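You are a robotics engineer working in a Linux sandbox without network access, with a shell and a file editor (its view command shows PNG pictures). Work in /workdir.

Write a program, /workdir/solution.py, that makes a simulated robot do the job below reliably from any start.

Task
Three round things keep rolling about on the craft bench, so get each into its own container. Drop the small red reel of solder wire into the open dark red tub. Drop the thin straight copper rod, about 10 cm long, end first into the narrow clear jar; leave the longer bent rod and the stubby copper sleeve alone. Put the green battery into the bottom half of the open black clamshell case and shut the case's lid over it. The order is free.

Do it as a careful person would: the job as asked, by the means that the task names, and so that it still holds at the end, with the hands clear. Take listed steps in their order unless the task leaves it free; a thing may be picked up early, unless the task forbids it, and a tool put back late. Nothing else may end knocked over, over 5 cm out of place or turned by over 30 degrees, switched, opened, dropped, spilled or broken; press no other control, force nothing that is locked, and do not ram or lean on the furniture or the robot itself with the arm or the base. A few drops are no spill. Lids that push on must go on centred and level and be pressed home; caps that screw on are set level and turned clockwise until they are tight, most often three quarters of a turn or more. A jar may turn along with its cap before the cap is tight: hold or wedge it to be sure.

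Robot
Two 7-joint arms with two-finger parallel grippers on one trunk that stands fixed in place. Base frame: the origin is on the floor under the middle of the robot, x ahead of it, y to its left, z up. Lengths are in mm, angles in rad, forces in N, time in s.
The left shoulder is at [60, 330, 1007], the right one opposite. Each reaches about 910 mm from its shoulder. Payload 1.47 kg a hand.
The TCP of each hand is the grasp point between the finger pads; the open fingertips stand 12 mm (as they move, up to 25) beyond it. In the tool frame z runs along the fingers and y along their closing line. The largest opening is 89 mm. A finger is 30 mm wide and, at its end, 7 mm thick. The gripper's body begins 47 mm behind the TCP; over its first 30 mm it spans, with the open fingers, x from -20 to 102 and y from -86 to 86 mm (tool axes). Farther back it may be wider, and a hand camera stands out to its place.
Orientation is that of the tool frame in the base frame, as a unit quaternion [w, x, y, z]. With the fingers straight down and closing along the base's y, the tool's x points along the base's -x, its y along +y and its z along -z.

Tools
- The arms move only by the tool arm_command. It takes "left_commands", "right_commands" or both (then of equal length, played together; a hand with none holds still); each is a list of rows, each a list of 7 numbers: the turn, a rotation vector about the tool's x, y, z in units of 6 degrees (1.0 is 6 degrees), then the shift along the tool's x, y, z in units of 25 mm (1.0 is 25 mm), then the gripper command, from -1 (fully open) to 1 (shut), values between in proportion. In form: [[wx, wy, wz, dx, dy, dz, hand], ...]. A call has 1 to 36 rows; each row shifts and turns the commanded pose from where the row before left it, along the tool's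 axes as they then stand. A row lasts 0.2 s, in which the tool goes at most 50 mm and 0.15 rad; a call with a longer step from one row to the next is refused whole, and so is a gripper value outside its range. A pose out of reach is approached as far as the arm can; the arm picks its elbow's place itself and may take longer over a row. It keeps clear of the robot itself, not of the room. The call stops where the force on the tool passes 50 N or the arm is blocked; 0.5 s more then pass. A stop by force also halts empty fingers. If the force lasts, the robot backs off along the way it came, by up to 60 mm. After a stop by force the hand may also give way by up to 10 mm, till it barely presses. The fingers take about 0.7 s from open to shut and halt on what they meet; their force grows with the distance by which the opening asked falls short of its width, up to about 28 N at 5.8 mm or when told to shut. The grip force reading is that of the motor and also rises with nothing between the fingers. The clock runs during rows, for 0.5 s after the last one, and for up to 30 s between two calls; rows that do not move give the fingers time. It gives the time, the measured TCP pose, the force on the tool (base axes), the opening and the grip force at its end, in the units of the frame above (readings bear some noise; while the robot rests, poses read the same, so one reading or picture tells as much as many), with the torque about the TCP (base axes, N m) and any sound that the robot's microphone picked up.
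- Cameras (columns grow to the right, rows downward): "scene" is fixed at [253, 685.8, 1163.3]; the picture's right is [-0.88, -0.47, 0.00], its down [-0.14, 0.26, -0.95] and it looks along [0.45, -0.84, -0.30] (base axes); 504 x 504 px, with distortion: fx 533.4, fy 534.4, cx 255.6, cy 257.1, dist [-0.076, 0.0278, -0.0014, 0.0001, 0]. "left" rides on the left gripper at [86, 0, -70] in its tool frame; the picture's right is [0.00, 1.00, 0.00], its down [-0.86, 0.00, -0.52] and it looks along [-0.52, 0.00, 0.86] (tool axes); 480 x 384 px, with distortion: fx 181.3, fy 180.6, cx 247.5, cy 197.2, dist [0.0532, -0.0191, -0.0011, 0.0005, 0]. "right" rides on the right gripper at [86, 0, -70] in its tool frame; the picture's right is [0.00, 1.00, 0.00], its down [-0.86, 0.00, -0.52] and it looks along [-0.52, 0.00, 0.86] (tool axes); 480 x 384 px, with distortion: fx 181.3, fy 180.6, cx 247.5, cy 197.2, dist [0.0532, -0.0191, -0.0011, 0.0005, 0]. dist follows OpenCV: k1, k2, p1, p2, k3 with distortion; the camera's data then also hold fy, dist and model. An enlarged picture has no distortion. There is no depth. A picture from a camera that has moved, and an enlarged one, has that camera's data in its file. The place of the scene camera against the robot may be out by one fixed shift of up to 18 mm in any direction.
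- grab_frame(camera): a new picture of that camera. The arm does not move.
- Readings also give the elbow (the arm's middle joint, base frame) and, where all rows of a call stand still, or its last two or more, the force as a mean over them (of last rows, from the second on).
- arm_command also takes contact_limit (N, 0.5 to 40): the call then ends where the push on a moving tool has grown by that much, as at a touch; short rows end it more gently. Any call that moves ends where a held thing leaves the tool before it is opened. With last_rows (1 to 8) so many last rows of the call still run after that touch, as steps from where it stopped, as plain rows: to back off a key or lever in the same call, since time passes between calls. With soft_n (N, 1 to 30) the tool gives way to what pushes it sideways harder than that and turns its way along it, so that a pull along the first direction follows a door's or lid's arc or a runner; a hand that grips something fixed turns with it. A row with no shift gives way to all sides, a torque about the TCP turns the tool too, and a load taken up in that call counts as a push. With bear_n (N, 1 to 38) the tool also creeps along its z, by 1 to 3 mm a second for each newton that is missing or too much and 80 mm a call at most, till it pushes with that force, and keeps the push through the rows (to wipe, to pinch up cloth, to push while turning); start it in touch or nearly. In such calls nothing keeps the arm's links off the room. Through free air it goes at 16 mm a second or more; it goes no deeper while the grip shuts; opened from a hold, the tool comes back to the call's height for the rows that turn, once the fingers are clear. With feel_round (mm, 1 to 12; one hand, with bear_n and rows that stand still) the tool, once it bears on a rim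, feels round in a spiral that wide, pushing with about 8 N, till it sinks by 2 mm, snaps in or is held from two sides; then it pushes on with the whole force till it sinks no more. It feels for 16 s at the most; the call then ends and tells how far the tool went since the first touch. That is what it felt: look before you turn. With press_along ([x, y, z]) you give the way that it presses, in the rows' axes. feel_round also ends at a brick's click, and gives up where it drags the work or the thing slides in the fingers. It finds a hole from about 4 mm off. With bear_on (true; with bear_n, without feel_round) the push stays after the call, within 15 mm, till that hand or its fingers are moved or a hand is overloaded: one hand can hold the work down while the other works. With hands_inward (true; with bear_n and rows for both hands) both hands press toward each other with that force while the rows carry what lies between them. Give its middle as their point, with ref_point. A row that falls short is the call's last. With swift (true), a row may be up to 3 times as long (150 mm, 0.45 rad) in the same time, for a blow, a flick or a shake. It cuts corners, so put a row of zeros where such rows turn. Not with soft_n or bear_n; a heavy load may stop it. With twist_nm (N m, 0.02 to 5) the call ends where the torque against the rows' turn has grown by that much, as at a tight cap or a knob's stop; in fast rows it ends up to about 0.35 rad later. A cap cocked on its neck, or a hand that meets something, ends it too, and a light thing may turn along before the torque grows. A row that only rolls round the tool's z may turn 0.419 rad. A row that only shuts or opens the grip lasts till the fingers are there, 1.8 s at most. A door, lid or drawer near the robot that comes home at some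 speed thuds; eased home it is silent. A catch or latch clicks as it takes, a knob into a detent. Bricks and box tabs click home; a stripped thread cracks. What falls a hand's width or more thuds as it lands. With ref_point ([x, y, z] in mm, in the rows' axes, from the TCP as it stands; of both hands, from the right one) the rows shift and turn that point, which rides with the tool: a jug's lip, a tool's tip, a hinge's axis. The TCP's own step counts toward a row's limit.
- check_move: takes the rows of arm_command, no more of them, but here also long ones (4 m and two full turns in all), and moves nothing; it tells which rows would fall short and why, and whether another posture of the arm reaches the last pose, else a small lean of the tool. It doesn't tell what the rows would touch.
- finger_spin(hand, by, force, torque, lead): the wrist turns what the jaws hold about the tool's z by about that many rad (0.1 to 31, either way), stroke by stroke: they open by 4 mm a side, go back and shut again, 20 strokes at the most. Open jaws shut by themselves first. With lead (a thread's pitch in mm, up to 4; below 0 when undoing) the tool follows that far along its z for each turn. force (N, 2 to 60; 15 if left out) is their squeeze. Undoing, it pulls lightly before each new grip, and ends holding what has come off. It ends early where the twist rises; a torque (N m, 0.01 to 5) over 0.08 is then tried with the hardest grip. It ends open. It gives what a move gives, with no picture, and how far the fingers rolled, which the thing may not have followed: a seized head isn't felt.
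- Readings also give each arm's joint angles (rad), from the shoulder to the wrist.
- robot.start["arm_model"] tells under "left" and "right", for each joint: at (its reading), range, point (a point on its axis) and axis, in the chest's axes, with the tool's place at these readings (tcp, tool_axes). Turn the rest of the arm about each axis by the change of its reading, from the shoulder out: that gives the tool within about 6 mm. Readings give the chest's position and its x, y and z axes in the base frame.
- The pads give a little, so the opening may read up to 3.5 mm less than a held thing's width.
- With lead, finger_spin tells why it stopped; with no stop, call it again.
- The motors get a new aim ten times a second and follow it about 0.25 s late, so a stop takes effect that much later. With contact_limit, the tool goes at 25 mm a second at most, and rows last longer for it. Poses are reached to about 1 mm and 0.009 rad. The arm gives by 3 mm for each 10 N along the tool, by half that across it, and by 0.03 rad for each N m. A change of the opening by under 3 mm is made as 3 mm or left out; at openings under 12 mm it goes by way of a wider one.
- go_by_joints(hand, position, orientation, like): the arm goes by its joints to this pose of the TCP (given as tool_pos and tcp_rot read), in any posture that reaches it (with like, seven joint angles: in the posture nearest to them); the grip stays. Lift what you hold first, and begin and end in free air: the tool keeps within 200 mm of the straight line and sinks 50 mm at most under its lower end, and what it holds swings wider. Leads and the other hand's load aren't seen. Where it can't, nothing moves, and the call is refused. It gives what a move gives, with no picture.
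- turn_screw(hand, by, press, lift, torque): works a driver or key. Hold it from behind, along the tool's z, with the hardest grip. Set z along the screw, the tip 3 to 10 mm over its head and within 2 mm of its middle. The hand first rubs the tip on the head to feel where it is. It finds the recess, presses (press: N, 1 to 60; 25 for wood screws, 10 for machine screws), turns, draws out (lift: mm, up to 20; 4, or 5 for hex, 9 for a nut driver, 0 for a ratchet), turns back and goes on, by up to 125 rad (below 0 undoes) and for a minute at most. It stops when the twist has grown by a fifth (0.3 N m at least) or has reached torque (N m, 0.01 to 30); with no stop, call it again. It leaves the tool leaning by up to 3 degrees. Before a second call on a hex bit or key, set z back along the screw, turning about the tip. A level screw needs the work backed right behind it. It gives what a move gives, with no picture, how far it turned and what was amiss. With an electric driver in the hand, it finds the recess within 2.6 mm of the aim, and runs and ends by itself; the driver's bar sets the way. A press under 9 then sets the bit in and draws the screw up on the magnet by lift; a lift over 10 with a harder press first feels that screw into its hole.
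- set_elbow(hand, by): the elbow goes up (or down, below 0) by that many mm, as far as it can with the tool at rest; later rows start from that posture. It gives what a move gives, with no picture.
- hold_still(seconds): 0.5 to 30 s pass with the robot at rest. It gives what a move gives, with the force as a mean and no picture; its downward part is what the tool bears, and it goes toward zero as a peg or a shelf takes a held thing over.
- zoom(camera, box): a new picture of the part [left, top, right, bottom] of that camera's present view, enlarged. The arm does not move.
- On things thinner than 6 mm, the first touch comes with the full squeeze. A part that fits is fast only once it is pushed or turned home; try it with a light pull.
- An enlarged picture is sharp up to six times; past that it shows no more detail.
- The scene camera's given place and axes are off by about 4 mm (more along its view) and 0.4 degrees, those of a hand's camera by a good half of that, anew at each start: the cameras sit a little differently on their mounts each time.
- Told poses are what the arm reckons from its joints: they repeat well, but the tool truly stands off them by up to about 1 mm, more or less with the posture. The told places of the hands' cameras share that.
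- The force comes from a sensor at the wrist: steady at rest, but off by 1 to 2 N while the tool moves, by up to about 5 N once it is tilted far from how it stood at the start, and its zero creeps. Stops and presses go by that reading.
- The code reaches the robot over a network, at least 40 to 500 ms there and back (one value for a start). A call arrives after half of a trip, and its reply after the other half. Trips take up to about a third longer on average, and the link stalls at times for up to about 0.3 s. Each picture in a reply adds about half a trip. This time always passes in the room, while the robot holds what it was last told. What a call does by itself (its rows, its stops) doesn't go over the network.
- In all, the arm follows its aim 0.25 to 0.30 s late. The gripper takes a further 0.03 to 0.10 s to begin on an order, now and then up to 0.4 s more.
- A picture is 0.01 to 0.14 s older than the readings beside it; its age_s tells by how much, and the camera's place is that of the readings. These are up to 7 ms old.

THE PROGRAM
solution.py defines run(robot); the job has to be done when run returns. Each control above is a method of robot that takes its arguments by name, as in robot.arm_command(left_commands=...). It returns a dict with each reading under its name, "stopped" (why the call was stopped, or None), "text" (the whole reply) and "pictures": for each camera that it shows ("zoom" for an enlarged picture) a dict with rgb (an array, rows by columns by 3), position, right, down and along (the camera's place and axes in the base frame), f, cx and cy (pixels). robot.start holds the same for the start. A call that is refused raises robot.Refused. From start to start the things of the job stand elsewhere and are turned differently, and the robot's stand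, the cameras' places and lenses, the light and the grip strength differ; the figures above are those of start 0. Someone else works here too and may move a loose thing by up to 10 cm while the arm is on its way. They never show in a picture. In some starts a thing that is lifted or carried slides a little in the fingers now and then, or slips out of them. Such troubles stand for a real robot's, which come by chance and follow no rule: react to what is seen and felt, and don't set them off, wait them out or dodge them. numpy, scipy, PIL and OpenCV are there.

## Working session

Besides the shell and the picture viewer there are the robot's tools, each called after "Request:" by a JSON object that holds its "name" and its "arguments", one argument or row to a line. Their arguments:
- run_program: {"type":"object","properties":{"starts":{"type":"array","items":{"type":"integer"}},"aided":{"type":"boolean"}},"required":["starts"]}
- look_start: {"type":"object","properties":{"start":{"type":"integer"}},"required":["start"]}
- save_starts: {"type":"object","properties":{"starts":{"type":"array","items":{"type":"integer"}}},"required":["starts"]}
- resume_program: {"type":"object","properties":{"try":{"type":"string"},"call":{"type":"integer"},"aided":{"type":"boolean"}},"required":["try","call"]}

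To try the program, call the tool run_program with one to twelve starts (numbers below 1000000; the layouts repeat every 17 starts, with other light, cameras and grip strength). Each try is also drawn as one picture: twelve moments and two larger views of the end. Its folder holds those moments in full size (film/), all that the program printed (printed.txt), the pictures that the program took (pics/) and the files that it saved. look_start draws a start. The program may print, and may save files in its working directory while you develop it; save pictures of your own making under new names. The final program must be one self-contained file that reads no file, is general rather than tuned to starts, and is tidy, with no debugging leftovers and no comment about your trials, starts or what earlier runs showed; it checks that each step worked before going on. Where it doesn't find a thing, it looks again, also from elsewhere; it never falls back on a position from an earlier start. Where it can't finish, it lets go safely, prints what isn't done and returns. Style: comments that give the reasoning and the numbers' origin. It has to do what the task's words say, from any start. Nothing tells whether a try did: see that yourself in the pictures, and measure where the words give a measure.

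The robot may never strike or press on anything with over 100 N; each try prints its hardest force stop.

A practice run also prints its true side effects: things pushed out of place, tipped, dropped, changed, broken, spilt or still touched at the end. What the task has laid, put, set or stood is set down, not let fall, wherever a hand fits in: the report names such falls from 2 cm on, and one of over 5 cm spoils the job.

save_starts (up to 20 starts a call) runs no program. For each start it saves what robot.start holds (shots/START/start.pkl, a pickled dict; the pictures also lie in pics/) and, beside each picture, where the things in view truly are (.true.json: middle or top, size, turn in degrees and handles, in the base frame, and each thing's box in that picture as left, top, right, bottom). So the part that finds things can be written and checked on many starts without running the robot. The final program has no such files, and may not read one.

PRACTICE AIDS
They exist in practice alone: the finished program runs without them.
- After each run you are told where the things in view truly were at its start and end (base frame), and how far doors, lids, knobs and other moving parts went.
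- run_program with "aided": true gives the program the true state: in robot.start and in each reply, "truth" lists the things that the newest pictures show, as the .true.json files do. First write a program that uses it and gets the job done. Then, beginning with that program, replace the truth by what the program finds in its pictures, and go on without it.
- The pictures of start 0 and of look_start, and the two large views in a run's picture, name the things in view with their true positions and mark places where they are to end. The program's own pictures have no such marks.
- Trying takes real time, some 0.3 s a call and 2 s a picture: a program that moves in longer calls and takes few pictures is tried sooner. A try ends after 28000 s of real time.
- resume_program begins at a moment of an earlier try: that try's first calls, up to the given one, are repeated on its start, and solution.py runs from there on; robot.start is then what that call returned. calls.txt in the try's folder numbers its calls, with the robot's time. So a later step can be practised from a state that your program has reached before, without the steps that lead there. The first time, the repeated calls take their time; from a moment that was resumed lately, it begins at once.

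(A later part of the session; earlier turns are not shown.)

View /workdir/pics/all_scene_0.png

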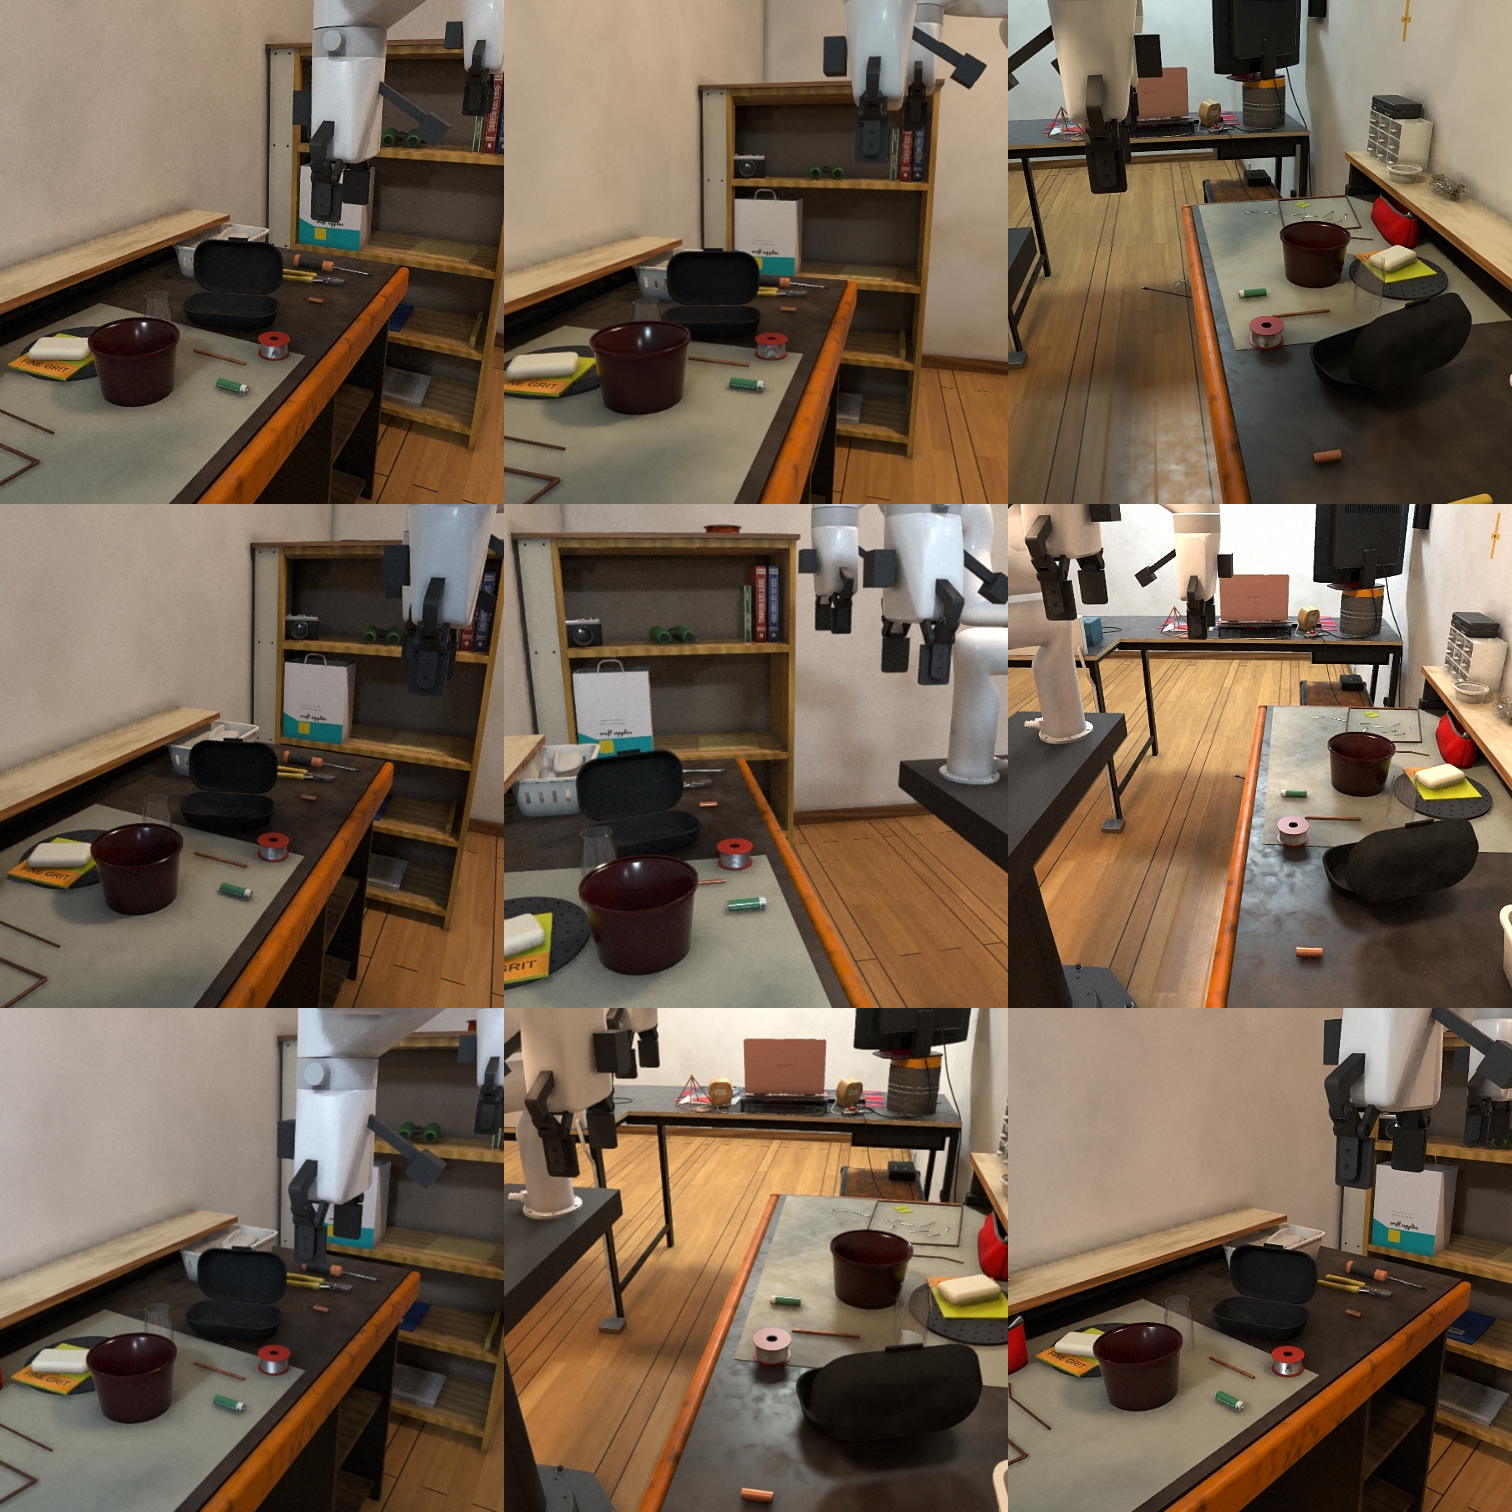

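View /workdir/pics/all_left_0.png

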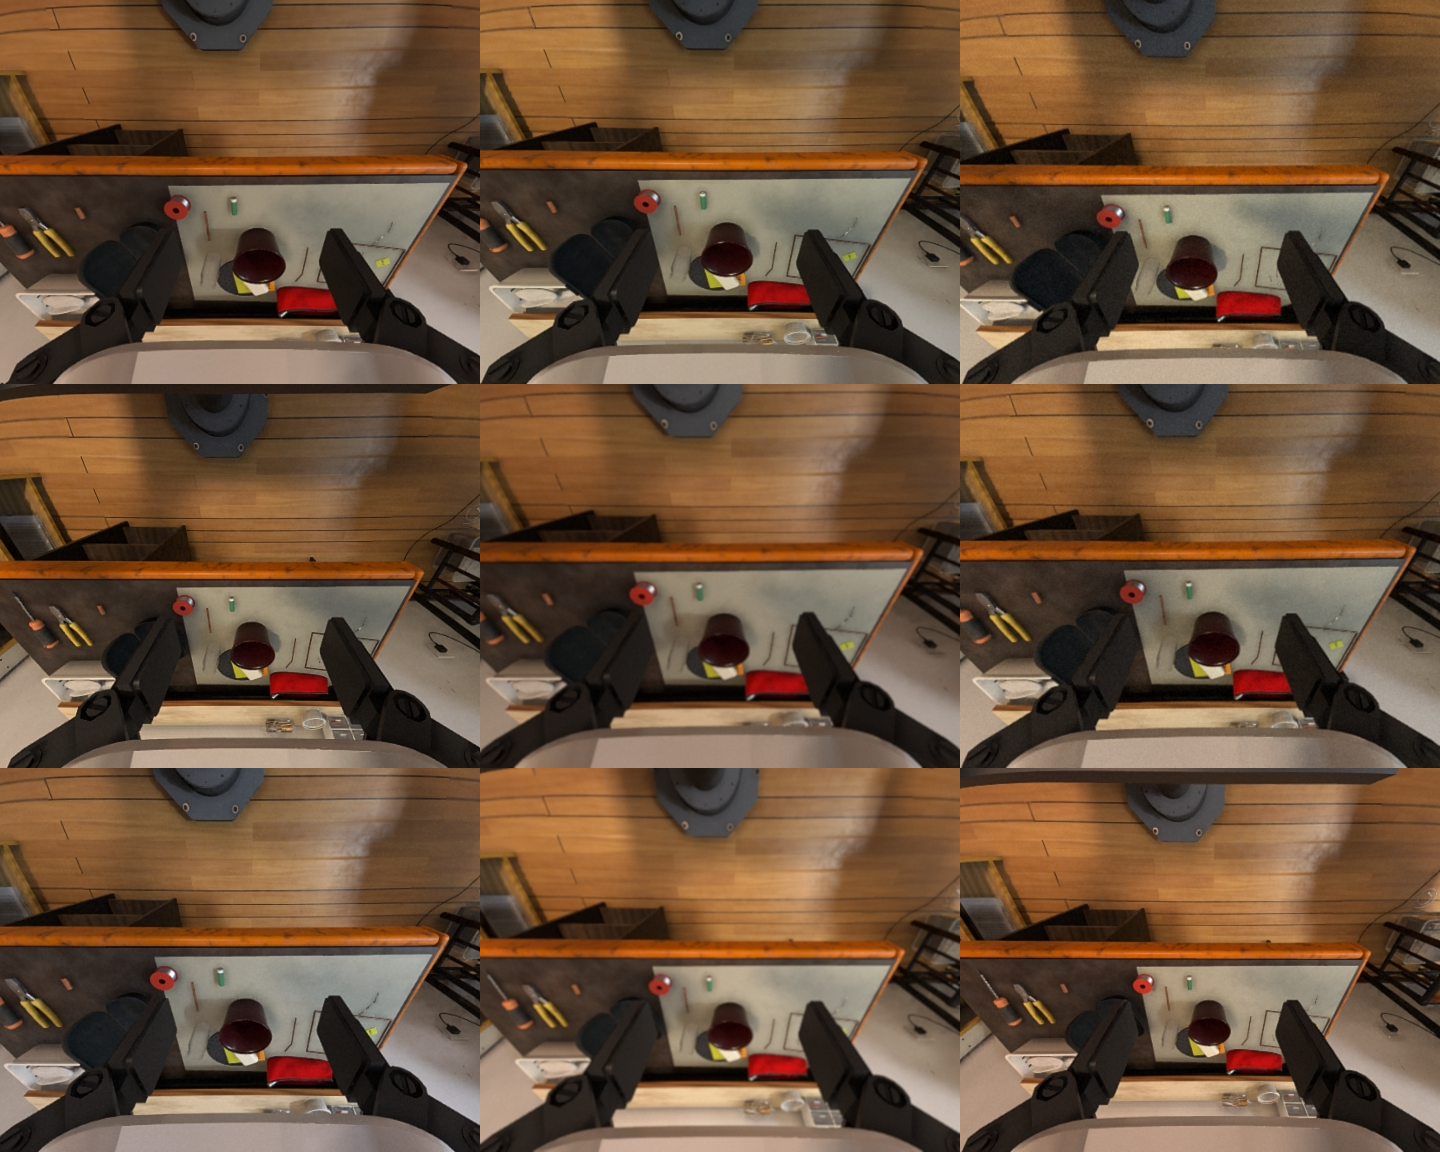

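```bash
cd /workdir; cat > solution.py <<'EOF'
import pickle, numpy as np
def run(robot):
    out=[]
    r=robot.zoom(camera="scene", box=[260,0,504,244]); out.append(r); print(r['text']); print({k:(v if k!='rgb' else v.shape) for k,v in r['pictures']['zoom'].items()})
    r=robot.zoom(camera="scene", box=[80,220,300,420]); out.append(r); print({k:(v if k!='rgb' else v.shape) for k,v in r['pictures']['zoom'].items()})
    r=robot.zoom(camera="left", box=[150,180,300,310]); out.append(r); print({k:(v if k!='rgb' else v.shape) for k,v in r['pictures']['zoom'].items()})
    r=robot.check_move(left_commands=[[0,0,0,-16,0,8,-1]]); print(r)
    r=robot.arm_command(left_commands=[[0,0,0,-1,0,0,1]]*4); out.append(r); print(r['text']); print(r.keys(), r['pictures'].keys())
    r=robot.grab_frame(camera="scene"); print(r['text'], r.keys())
    r=robot.zoom(camera="scene", box=[180,0,424,244]); out.append(r)
    r=robot.hold_still(seconds=0.5); print(r['text'])
    r=robot.go_by_joints(hand="right", position=[500,-100,1000], orientation=[0,1,0,0]); print(r['text'])
    r=robot.grab_frame(camera="right"); print(r['text'], r.keys())
    r=robot.grab_frame(camera="scene")
    pickle.dump(out,open('out.pkl','wb'))
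EOF
```

```text
(no output)
```

Request:
{"name": "run_program", "arguments": {
  "starts": [0],
  "aided": true
}}

```text
start 0: the program ran to its end; ended at 9 s after 11 calls; force stops 0; side effects: none; picture: runs/002_start0/film.png
truly, at the start (base frame, mm): solder wire reel middle [609.0, -45.0, 739.0], turned -180.0 degrees; dark red tub middle [740.0, 150.0, 767.0], turned -180.0 degrees; rechargeable battery middle [610.0, 90.0, 732.0], turned -180.0 degrees; shell case top [746.0, -136.0, 727.0], turned -162.0 degrees; short copper rod middle [680.0, 15.0, 728.0], turned -180.0 degrees; clear parts jar middle [800.0, 20.0, 771.0], turned -180.0 degrees; clamshell case lid middle [771.0, -213.0, 809.0], turned to 95.0 degrees (shut 0.0, open 95.0)
truly, at the end (base frame, mm): solder wire reel middle [609.0, -45.0, 739.0], turned -180.0 degrees; dark red tub middle [740.0, 150.0, 767.0], turned -180.0 degrees; rechargeable battery middle [610.0, 90.0, 732.0], turned -180.0 degrees; short copper rod middle [680.0, 15.0, 728.0], turned -180.0 degrees; clear parts jar middle [800.0, 20.0, 771.0], turned -180.0 degrees; clamshell case lid middle [771.0, -213.0, 809.0], turned to 95.0 degrees (shut 0.0, open 95.0); copper sleeve middle [630.0, -290.0, 729.0], turned -180.0 degrees; black clamshell case middle [746.0, -136.0, 739.0], turned -162.0 degrees; grey bench mat middle [802.0, 253.0, 724.0], turned -180.0 degrees
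truly, parts that move: clamshell case lid turns from 0 (shut) to 95 (open) degrees: 95 at the start, 95 to 95 on the way, 95 at the end
.0, 1.0, 0.0]
right_contact_force: [0.0, -0.2, -0.2]
right_torque: [0.02, 0.0, 0.0]
right_gripper_width: 88.8
right_grip_force: 0.0
right_joint angles: [1.108, -0.578, -0.424, 2.035, -0.229, 1.641, -2.412]
right_elbow: [26.1, -447.1, 1279.0]
left joints allow a turn about the tool's z of: [0.175, -6.283]
chest position: [0.0, -0.0, 1007.3]
chest axes: [[1.0, 0.0, 0.0], [0.0, 1.0, 0.0], [0.0, 0.0, 1.0]]
dict_keys(['stopped', 'text', 'time', 'left_tool_pos', 'left_tcp_rot', 'left_contact_force', 'left_torque', 'left_gripper_width', 'left_grip_force', 'left_joint angles', 'left_elbow', 'right_tool_pos', 'right_tcp_rot', 'right_contact_force', 'right_torque', 'right_gripper_width', 'right_grip_force', 'right_joint angles', 'right_elbow', "left joints allow a turn about the tool's z of", 'chest position', 'chest axes', 'truth', 'pictures']) dict_keys([])
taken dict_keys(['stopped', 'text', 'taken', 'truth', 'pictures'])
time: 4.0
left_tool_pos: [545.3, 126.2, 1032.7]
left_tcp_rot: [-0.001, 0.001, 1.0, 0.0]
left_contact_force: [-0.2, -0.2, 0.2]
left_mean force: [-0.21, -0.31, 0.15]
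left_torque: [0.03, -0.03, 0.0]
left_gripper_width: 0.0
left_grip_force: 22.2
left_joint angles: [0.81, 0.18, -0.457, 1.653, 0.082, 1.328, -2.803]
left_elbow: [145.1, 274.0, 1286.9]
right_tool_pos: [345.0, -185.6, 1131.0]
right_tcp_rot: [0.0, 0.0, 1.0, 0.0]
right_contact_force: [-0.2, -0.1, 0.0]
right_mean force: [-0.08, -0.14, -0.03]
right_torque: [0.0, -0.02, 0.0]
right_gripper_width: 88.8
right_grip_force: 0.1
right_joint angles: [1.108, -0.578, -0.424, 2.035, -0.229, 1.641, -2.412]
right_elbow: [26.1, -447.1, 1279.0]
chest position: [0.0, -0.0, 1007.3]
chest axes: [[1.0, 0.0, 0.0], [0.0, 1.0, 0.0], [0.0, 0.0, 1.0]]
time: 8.1
left_tool_pos: [545.3, 126.2, 1032.7]
left_tcp_rot: [-0.001, 0.001, 1.0, 0.0]
left_contact_force: [0.0, -0.1, 0.0]
left_torque: [0.02, 0.0, 0.0]
left_gripper_width: 0.0
left_grip_force: 23.2
left_joint angles: [0.81, 0.18, -0.457, 1.653, 0.082, 1.328, -2.803]
left_elbow: [145.1, 274.0, 1286.9]
right_tool_pos: [499.9, -100.1, 999.9]
right_tcp_rot: [0.0, 1.0, 0.001, -0.002]
right_contact_force: [-0.2, 0.0, 0.1]
right_torque: [-0.01, -0.03, 0.0]
right_gripper_width: 88.8
right_grip_force: 0.1
right_joint angles: [0.672, 0.073, -0.197, 1.861, 0.016, 1.213, 0.468]
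right_elbow: [122.9, -293.1, 1296.1]
chest position: [0.0, -0.0, 1007.3]
chest axes: [[1.0, 0.0, 0.0], [0.0, 1.0, 0.0], [0.0, 0.0, 1.0]]
taken dict_keys(['stopped', 'text', 'taken', 'truth', 'pictures'])
```

```bash
cd /workdir; ls -R runs/002_start0; head -c 2500 runs/002_start0/printed.txt; cat runs/002_start0/calls.txt; cd runs/002_start0/pics; python3 -c "
from PIL import Image
import glob
fs=sorted(glob.glob('*.png'));print(fs)
ims=[Image.open(f) for f in fs[3:]] if fs[0].startswith('000') else [Image.open(f) for f in fs]
print([i.size for i in ims])
W=max(i.size[0] for i in ims);H=max(i.size[1] for i in ims)
M=Image.new('RGB',(W*3,H*((len(ims)+2)//3)))
for k,im in enumerate(ims): M.paste(im,((k%3)*W,(k//3)*H))
M.save('/workdir/pics/m.png')"
```

```text
runs/002_start0:
calls.txt
film
film.png
out.pkl
pics
printed.txt
solution.py

runs/002_start0/film:
00_0s.png
01_0s.png
02_2s.png
03_2s.png
04_2s.png
05_8s.png
06_8s.png
07_8s.png
08_8s.png
09_8s.png
10_9s.png
11_9s.png

runs/002_start0/pics:
000_left.json
000_left.png
000_right.json
000_right.png
000_scene.json
000_scene.png
001_zoom.json
001_zoom.png
002_zoom.json
002_zoom.png
003_zoom.json
003_zoom.png
006_scene.json
006_scene.png
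007_zoom.json
007_zoom.png
011_right.json
011_right.png
012_scene.json
012_scene.png
2.01 times; it has an f, cx and cy of its own
{'position': array([ 253. ,  685.8, 1163.3]), 'right': array([-0.8812, -0.4728,  0.    ]), 'down': array([-0.1419,  0.2644, -0.9539]), 'along': array([ 0.451 , -0.8406, -0.3   ]), 'f': 1070.0, 'cx': -8.9, 'cy': 529.6, 'age_s': 0.09, 'rgb': (504, 504, 3)}
{'position': array([ 253. ,  685.8, 1163.3]), 'right': array([-0.8812, -0.4728,  0.    ]), 'down': array([-0.1419,  0.2644, -0.9539]), 'along': array([ 0.451 , -0.8406, -0.3   ]), 'f': 1204.8, 'cx': 402.9, 'cy': 107.3, 'age_s': 0.095, 'rgb': (504, 504, 3)}
{'position': array([ 360. ,  126.2, 1103. ]), 'right': array([-1.9e-03,  1.0e+00, -6.0e-04]), 'down': array([0.8562, 0.0019, 0.5166]), 'along': array([ 5.166e-01,  5.000e-04, -8.562e-01]), 'f': 540.8, 'cx': 305.5, 'cy': 51.4, 'age_s': 0.106, 'rgb': (384, 480, 3)}
{'stopped': None, 'text': 'left hand would fall short: row 1 (row 1: the arm is stretched; short by 113.0 mm and 0.0 rad; no clear posture reaches the last pose from here)', 'left hand would fall short': 'row 1 (row 1: the arm is stretched; short by 113.0 mm and 0.0 rad; no clear posture reaches the last pose from here)', 'truth': [{'name': 'solder wire reel', 'centre': [609.0, -45.0, 739.0], 'size': [54.0, 53.0, 28.0], 'yaw': -180.0, 'tilt': 0, 'foot_top_z': [725.0, 753.0]}, {'name': 'dark red tub', 'centre': [740.0, 150.0, 767.0], 'size': [132.0, 129.0, 85.0], 'yaw': -180.0, 'tilt': 0, 'foot_top_z': [725.0, 810.0]}, {'name': 'rechargeable battery', 'centre': [610.0, 90.0, 732.0], 'size': [50.0, 14.0, 14.0], 'yaw': -180.0, 'tilt': 0, 'foot_top_z': [725.0, 739.0]}, {'name': 'shell case', 'top': [746.0, -136.0, 727.0], 'size': [160.0, 84.0], 'yaw': -162.0}, {'name': 'short copper rod',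 'centre': [680.0, 15.0, 728.0], 'size': [100.0, 6.0, 6.0], 'yaw': -180.0, 'tilt': 0, 'foot_top_z': [725.0, 731.0]}, {'name': 'clear parts jar', 'centre': [800.0, 20.0, 771.0], 'size': [50.0, 50.0, 92.0], 'yaw': -180.0, 'tilt': 0, 'foot_top_z': [725.0, 817.0]}, {'name': 'clamshell case lid', 'centre': [771.0, -213.0, 809.0], 'handles': [[766.0, -200.0, 868.0]], 'moves': 'turns', 'axis': [0.95, 0.3, 0.0], 'pivot': [762.0, -187.0, 756.0], 'now': 95.0, 'shut_open': [0.0, 95.0]}], 'pictures': {}}
time: 2.3
left_tool_pos: [545.8, 126.4, 1033.2]
left_tcp_rot: [-0.001, 0.0, 1.0, -0.001]
left_contact_force: [0.0, -0.3, 0.4]
left_torque: [0.05, -0.01, 0.0]
left_gripper_width: 0.0
left_grip_force: 22.7
left_joint angles: [0.808, 0.183, -0.459, 1.648, 0.086, 1.332, -2.805]
left_elb1 0.1 s zoom
2 0.3 s zoom
3 0.6 s zoom
4 0.8 s check_move
5 2.3 s arm_command
6 2.5 s grab_frame
7 2.7 s zoom
8 4.0 s hold_still
9 8.1 s go_by_joints
10 8.2 s grab_frame
11 8.5 s grab_frame
['000_left.png', '000_right.png', '000_scene.png', '001_zoom.png', '002_zoom.png', '003_zoom.png', '006_scene.png', '007_zoom.png', '011_right.png', '012_scene.png']
[(504, 504), (504, 504), (480, 384), (504, 504), (504, 504), (480, 384), (504, 504)]
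```

View /workdir/pics/m.png

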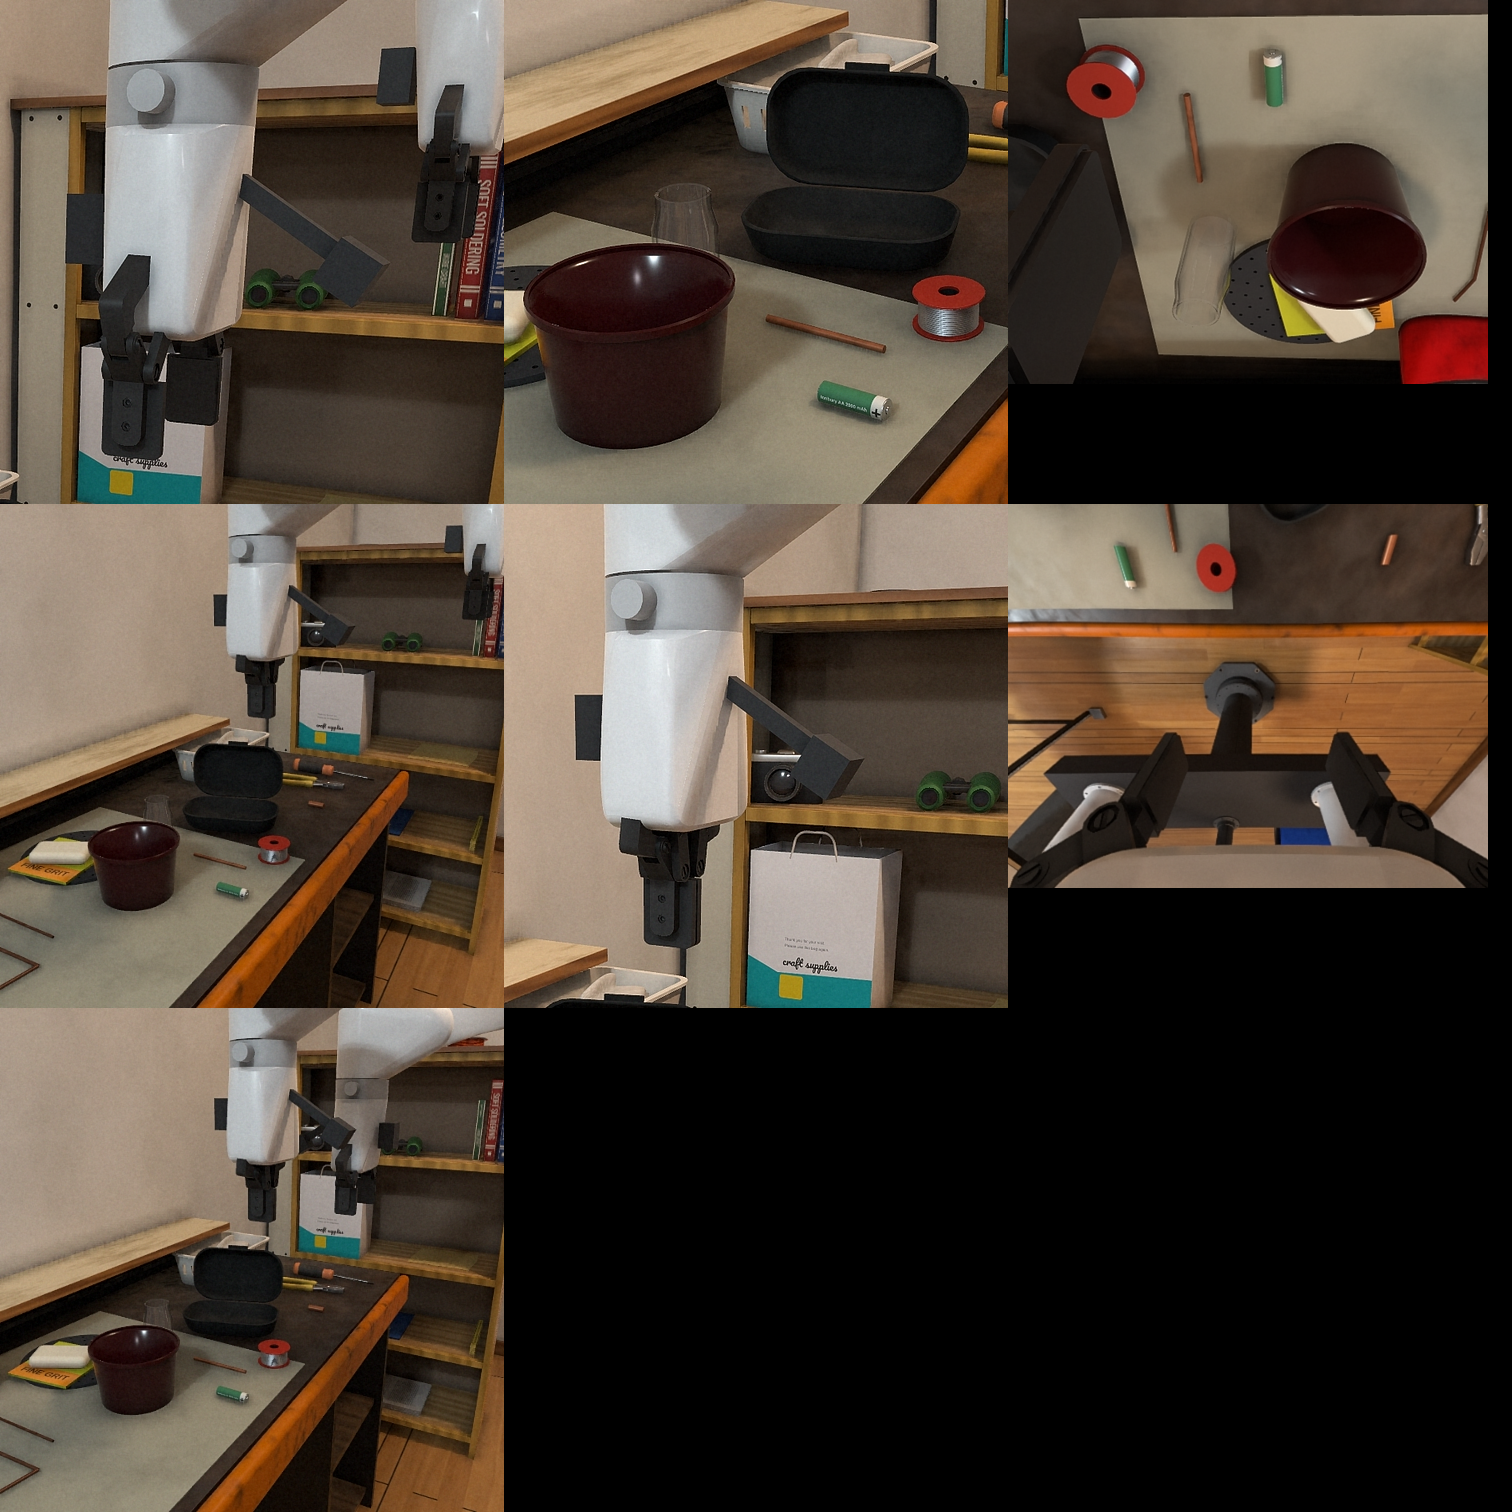

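```bash
mkdir -p /workdir/dev; cd /workdir/dev; cat > base.py <<'EOF'
import numpy as np, cv2, pickle
from scipy.spatial.transform import Rotation as Rot
UP=np.array([0.,0.,1.])
def attitude(lean, lean_dir, heading):
    """tool z leans by `lean` from straight down toward azimuth lean_dir; heading: azimuth of the camera side (tool x)"""
    c,s=np.cos(heading),np.sin(heading)
    down=np.array([[c,s,0],[s,-c,0],[0,0,-1.]])
    return Rot.from_rotvec(lean*np.array([np.sin(lean_dir),-np.cos(lean_dir),0])).as_matrix()@down
def quat(R):
    x,y,z,w=Rot.from_matrix(R).as_quat(); return [w,x,y,z]
def mat(q): return Rot.from_quat([q[1],q[2],q[3],q[0]]).as_matrix()
class Bot:
    def __init__(s,robot):
        s.r=robot; s.last=robot.start; s.grip={'left':-1,'right':-1}; s.truth={}
        s.upd(robot.start)
    def upd(s,r):
        if 'left_tool_pos' in r: s.last=r
        for t in r.get('truth',[]): s.truth[t['name']]=t
        return r
    def pose(s,h): return np.array(s.last[h+'_tool_pos']),mat(s.last[h+'_tcp_rot'])
    def rows(s,h,path,step=25,turn=0.12,grip=None):
        p,R=s.pose(h); rows=[]
        g=s.grip[h] if grip is None else grip
        for P,Q in path:
            P=np.array(P,float); Q=R if Q is None else Q
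            rv=Rot.from_matrix(R.T@Q).as_rotvec()
            n=int(max(1,np.ceil(np.linalg.norm(P-p)/step),np.ceil(np.linalg.norm(rv)/turn)))
            for i in range(n):
                Ri=R@Rot.from_rotvec(rv*i/n).as_matrix()
                rows.append([*(rv/n/np.radians(6)),*(Ri.T@(P-p)/n/25),g])
            p,R=P,Q
        return [[float(x) for x in r] for r in rows]
    def move(s,h,path,step=25,turn=0.12,grip=None,**kw):
        if grip is not None: s.grip[h]=grip
        rows=s.rows(h,path,step,turn)
        for i in range(0,len(rows),36):
            r=s.upd(s.r.arm_command(**{h+'_commands':rows[i:i+36]},**kw))
            if r['stopped']: print('STOP',r['stopped']); break
        s.show(h,path[-1][0])
        return r
    def show(s,h,aim=None):
        r=s.last
        print(h,'t',r['time'],'pos',r[h+'_tool_pos'],'aim',None if aim is None else np.round(aim,1),'F',r[h+'_contact_force'],'T',r[h+'_torque'],'w',r[h+'_gripper_width'],'gf',r[h+'_grip_force'],'q',r[h+'_joint angles'],{k:v for k,v in r.items() if not k.startswith(('left_','right_','chest','text','time','truth','pictures')) and v})
    def jaws(s,h,w):
        s.grip[h]=float(np.clip(1-2*w/89,-1,1))
        r=s.upd(s.r.arm_command(**{h+'_commands':[[0,0,0,0,0,0,s.grip[h]]]*3})); s.show(h); return r
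    def joints(s,h,p,R,like=None):
        kw={} if like is None else {'like':like}
        r=s.upd(s.r.go_by_joints(hand=h,position=[float(x) for x in p],orientation=quat(R),**kw)); s.show(h,p); return r
    def frame(s,c): return s.upd(s.r.grab_frame(camera=c))['pictures'][c]
    def zoom(s,c,box): return s.upd(s.r.zoom(camera=c,box=[int(b) for b in box]))['pictures']['zoom']
    def zoom_at(s,c,P,k):
        pic=s.r.start['pictures'][c]
        if c=='scene': pos=pic['position']; A=np.array([pic['right'],pic['down'],pic['along']])
        else:
            p,R=s.pose(c); pos=p+R@[86,0,-70]; A=np.array([[0,1,0],[-.8562,0,-.5167],[-.5167,0,.8562]])@R.T
        v=A@(np.array(P,float)-pos); H,W=pic['rgb'].shape[:2]
        u=np.array([pic['cx'],pic['cy']])+pic['f']*v[:2]/v[2]; half=np.array([W,H])/2/k
        u=np.clip(u,half,np.array([W,H])-half)
        return s.zoom(c,[*(u-half),*(u+half)])
D=np.radians
EOF
cat > e1.py <<'EOF'
def run(robot):
    b=Bot(robot)
    R=attitude(D(31),0,0)
    b.joints('right',[480,-200,1030],R,[0.3,0,0,1.8,0,0.8,0.3])
    b.joints('left',[480,200,1030],R,[0.3,0,0,1.8,0,0.8,0.3])
    for h in ['left','right']:
        b.frame(h)
        b.zoom(h,[0,0,300,240]); b.zoom(h,[180,0,480,240])
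    for n in ['clear parts jar','shell case','dark red tub','solder wire reel','short copper rod','rechargeable battery']:
        t=b.truth[n]; P=t.get('centre',t.get('top'))
        for h in ['left','right']:
            b.zoom_at(h,np.array(P)+([0,0,50] if 'case' in n else 0),3.5 if n in('shell case','dark red tub') else 6)
EOF
cat base.py e1.py > ../solution.py
cat > montage.py <<'EOF'
import sys,glob
from PIL import Image, ImageDraw
def montage(fs,cols=3,out='/workdir/pics/m.png',scale=1):
    ims=[Image.open(f) if isinstance(f,str) else Image.fromarray(f) for f in fs]
    ims=[i.resize((int(i.size[0]*scale),int(i.size[1]*scale)),Image.LANCZOS) for i in ims] if scale!=1 else ims
    W=max(i.size[0] for i in ims);H=max(i.size[1] for i in ims)
    M=Image.new('RGB',(W*cols,H*((len(ims)+cols-1)//cols)))
    for k,im in enumerate(ims):
        M.paste(im,((k%cols)*W,(k//cols)*H))
        if isinstance(fs[k],str): ImageDraw.Draw(M).text(((k%cols)*W+3,(k//cols)*H+3),'/'.join(fs[k].split('/')[-3::2]),fill=(255,255,0))
    M.save(out)
if __name__=='__main__':
    montage(sys.argv[3:],int(sys.argv[1]),scale=float(sys.argv[2]))
EOF
```

```text
(no output)
```

Request:
{"name": "run_program", "arguments": {
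  "starts": [0],
  "aided": true
}}

```text
start 0: the program ran to its end; ended at 13 s after 20 calls; force stops 0; side effects: none; picture: runs/003_start0/film.png
truly, at the start (base frame, mm): solder wire reel middle [609.0, -45.0, 739.0], turned -180.0 degrees; dark red tub middle [740.0, 150.0, 767.0], turned -180.0 degrees; rechargeable battery middle [610.0, 90.0, 732.0], turned -180.0 degrees; shell case top [746.0, -136.0, 727.0], turned -162.0 degrees; short copper rod middle [680.0, 15.0, 728.0], turned -180.0 degrees; clear parts jar middle [800.0, 20.0, 771.0], turned -180.0 degrees; clamshell case lid middle [771.0, -213.0, 809.0], turned to 95.0 degrees (shut 0.0, open 95.0)
truly, at the end (base frame, mm): solder wire reel middle [609.0, -45.0, 739.0], turned -180.0 degrees; dark red tub middle [740.0, 150.0, 767.0], turned -180.0 degrees; rechargeable battery middle [610.0, 90.0, 732.0], turned -180.0 degrees; shell case top [746.0, -136.0, 727.0], turned -162.0 degrees; short copper rod middle [680.0, 15.0, 728.0], turned -180.0 degrees; clear parts jar middle [800.0, 20.0, 771.0], turned -180.0 degrees; clamshell case lid middle [771.0, -213.0, 809.0], turned to 95.0 degrees (shut 0.0, open 95.0); copper sleeve middle [630.0, -290.0, 729.0], turned -180.0 degrees; black clamshell case middle [746.0, -136.0, 739.0], turned -162.0 degrees; pliers middle [698.0, -402.0, 731.0], turned -175.0 degrees; grey bench mat middle [802.0, 253.0, 724.0], turned -180.0 degrees
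truly, parts that move: clamshell case lid turns from 0 (shut) to 95 (open) degrees: 95 at the start, 95 to 95 on the way, 95 at the end
right t 4.3 pos [480.0, -199.8, 1030.2] aim [ 480 -200 1030] F [-0.3, 0.7, -0.2] T [-0.09, -0.05, -0.05] w 88.8 gf 0.0 q [0.616, -0.483, -0.234, 2.489, -0.492, 0.672, 0.698] {}
left t 8.9 pos [479.8, 200.4, 1029.9] aim [ 480  200 1030] F [0.2, 0.0, 0.2] T [0.01, 0.04, 0.01] w 88.8 gf 0.1 q [0.623, -0.487, -0.243, 2.494, -0.499, 0.667, 0.709] {}
```

```bash
cd /workdir; python3 dev/montage.py 3 1 $(ls runs/003_start0/pics/*.png | tail -18 | head -12); cp pics/m.png pics/m1.png;  python3 dev/montage.py 3 1 $(ls runs/003_start0/pics/*.png | tail -6)
```

```text
(no output)
```

View /workdir/pics/m1.png

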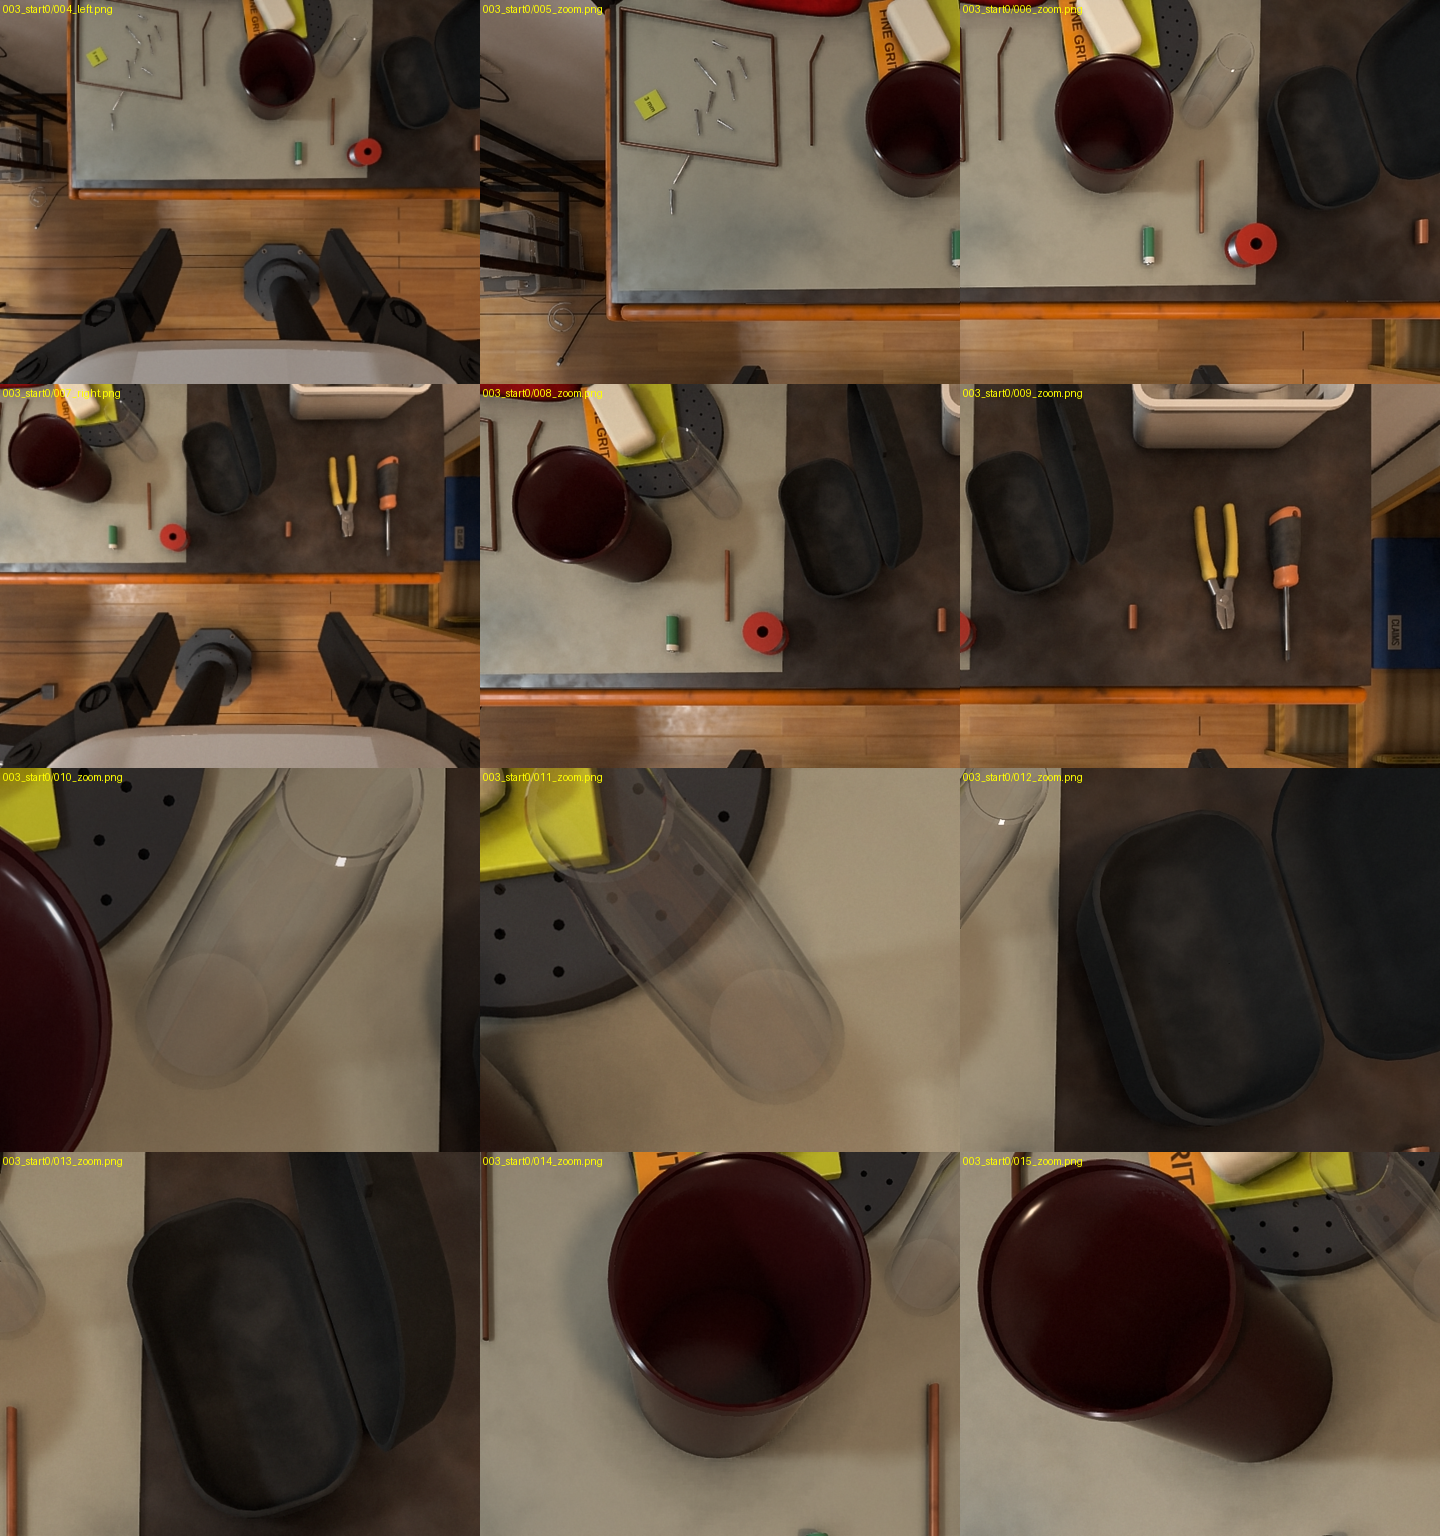

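View /workdir/pics/m.png

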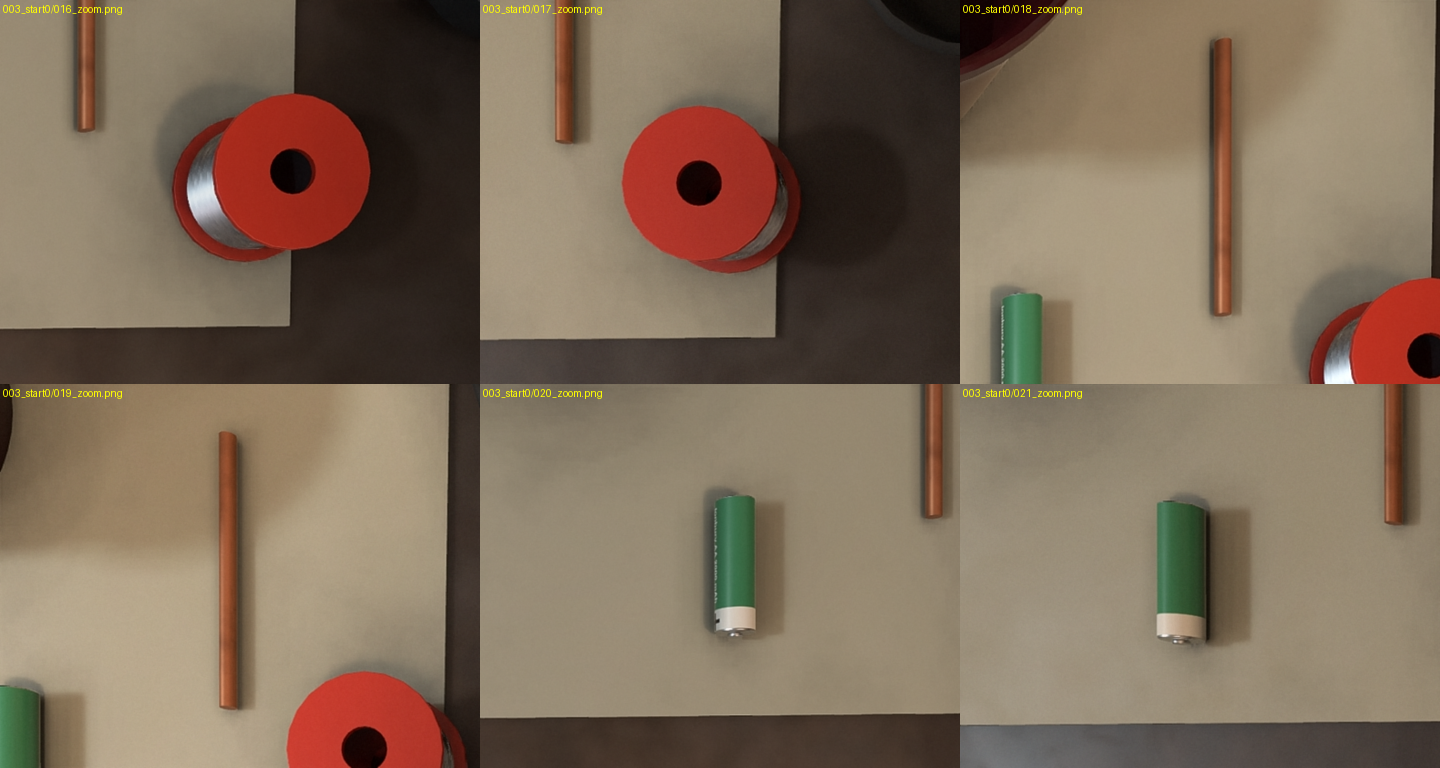

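```bash
cd /workdir/dev; cat > e2.py <<'EOF'
def run(robot):
    b=Bot(robot); out=[]
    b.joints('right',[400,-380,1050],attitude(0,0,0),[0.0,0,0,1.8,0,0.8,0.0])
    cam=robot.start['pictures']['scene']; P=np.array([560,20,1050.])
    d=P-cam['position']; az=np.arctan2(d[1],d[0])
    b.joints('left',P,attitude(0,0,az),[0.3,0,0,1.8,0,0.8,0.3])
    for w in [89,58,25,0]:
        b.jaws('left',w); out.append((b.pose('left'),b.zoom_at('scene',P+[0,0,60],2),b.last['left_gripper_width']))
    b.move('left',[(P,attitude(0,0,az+np.pi/2))])
    for w in [0,89]:
        b.jaws('left',w); out.append((b.pose('left'),b.zoom_at('scene',P+[0,0,60],2),b.last['left_gripper_width']))
    pickle.dump(out,open('out.pkl','wb'))
    b.move('left',[([520,200,1030],attitude(D(60),0,0))]); b.frame('left')
    b.move('right',[([520,-200,1030],attitude(D(60),0,0))]); b.frame('right')
EOF
cat base.py e2.py > ../solution.py
```

```text
(no output)
```

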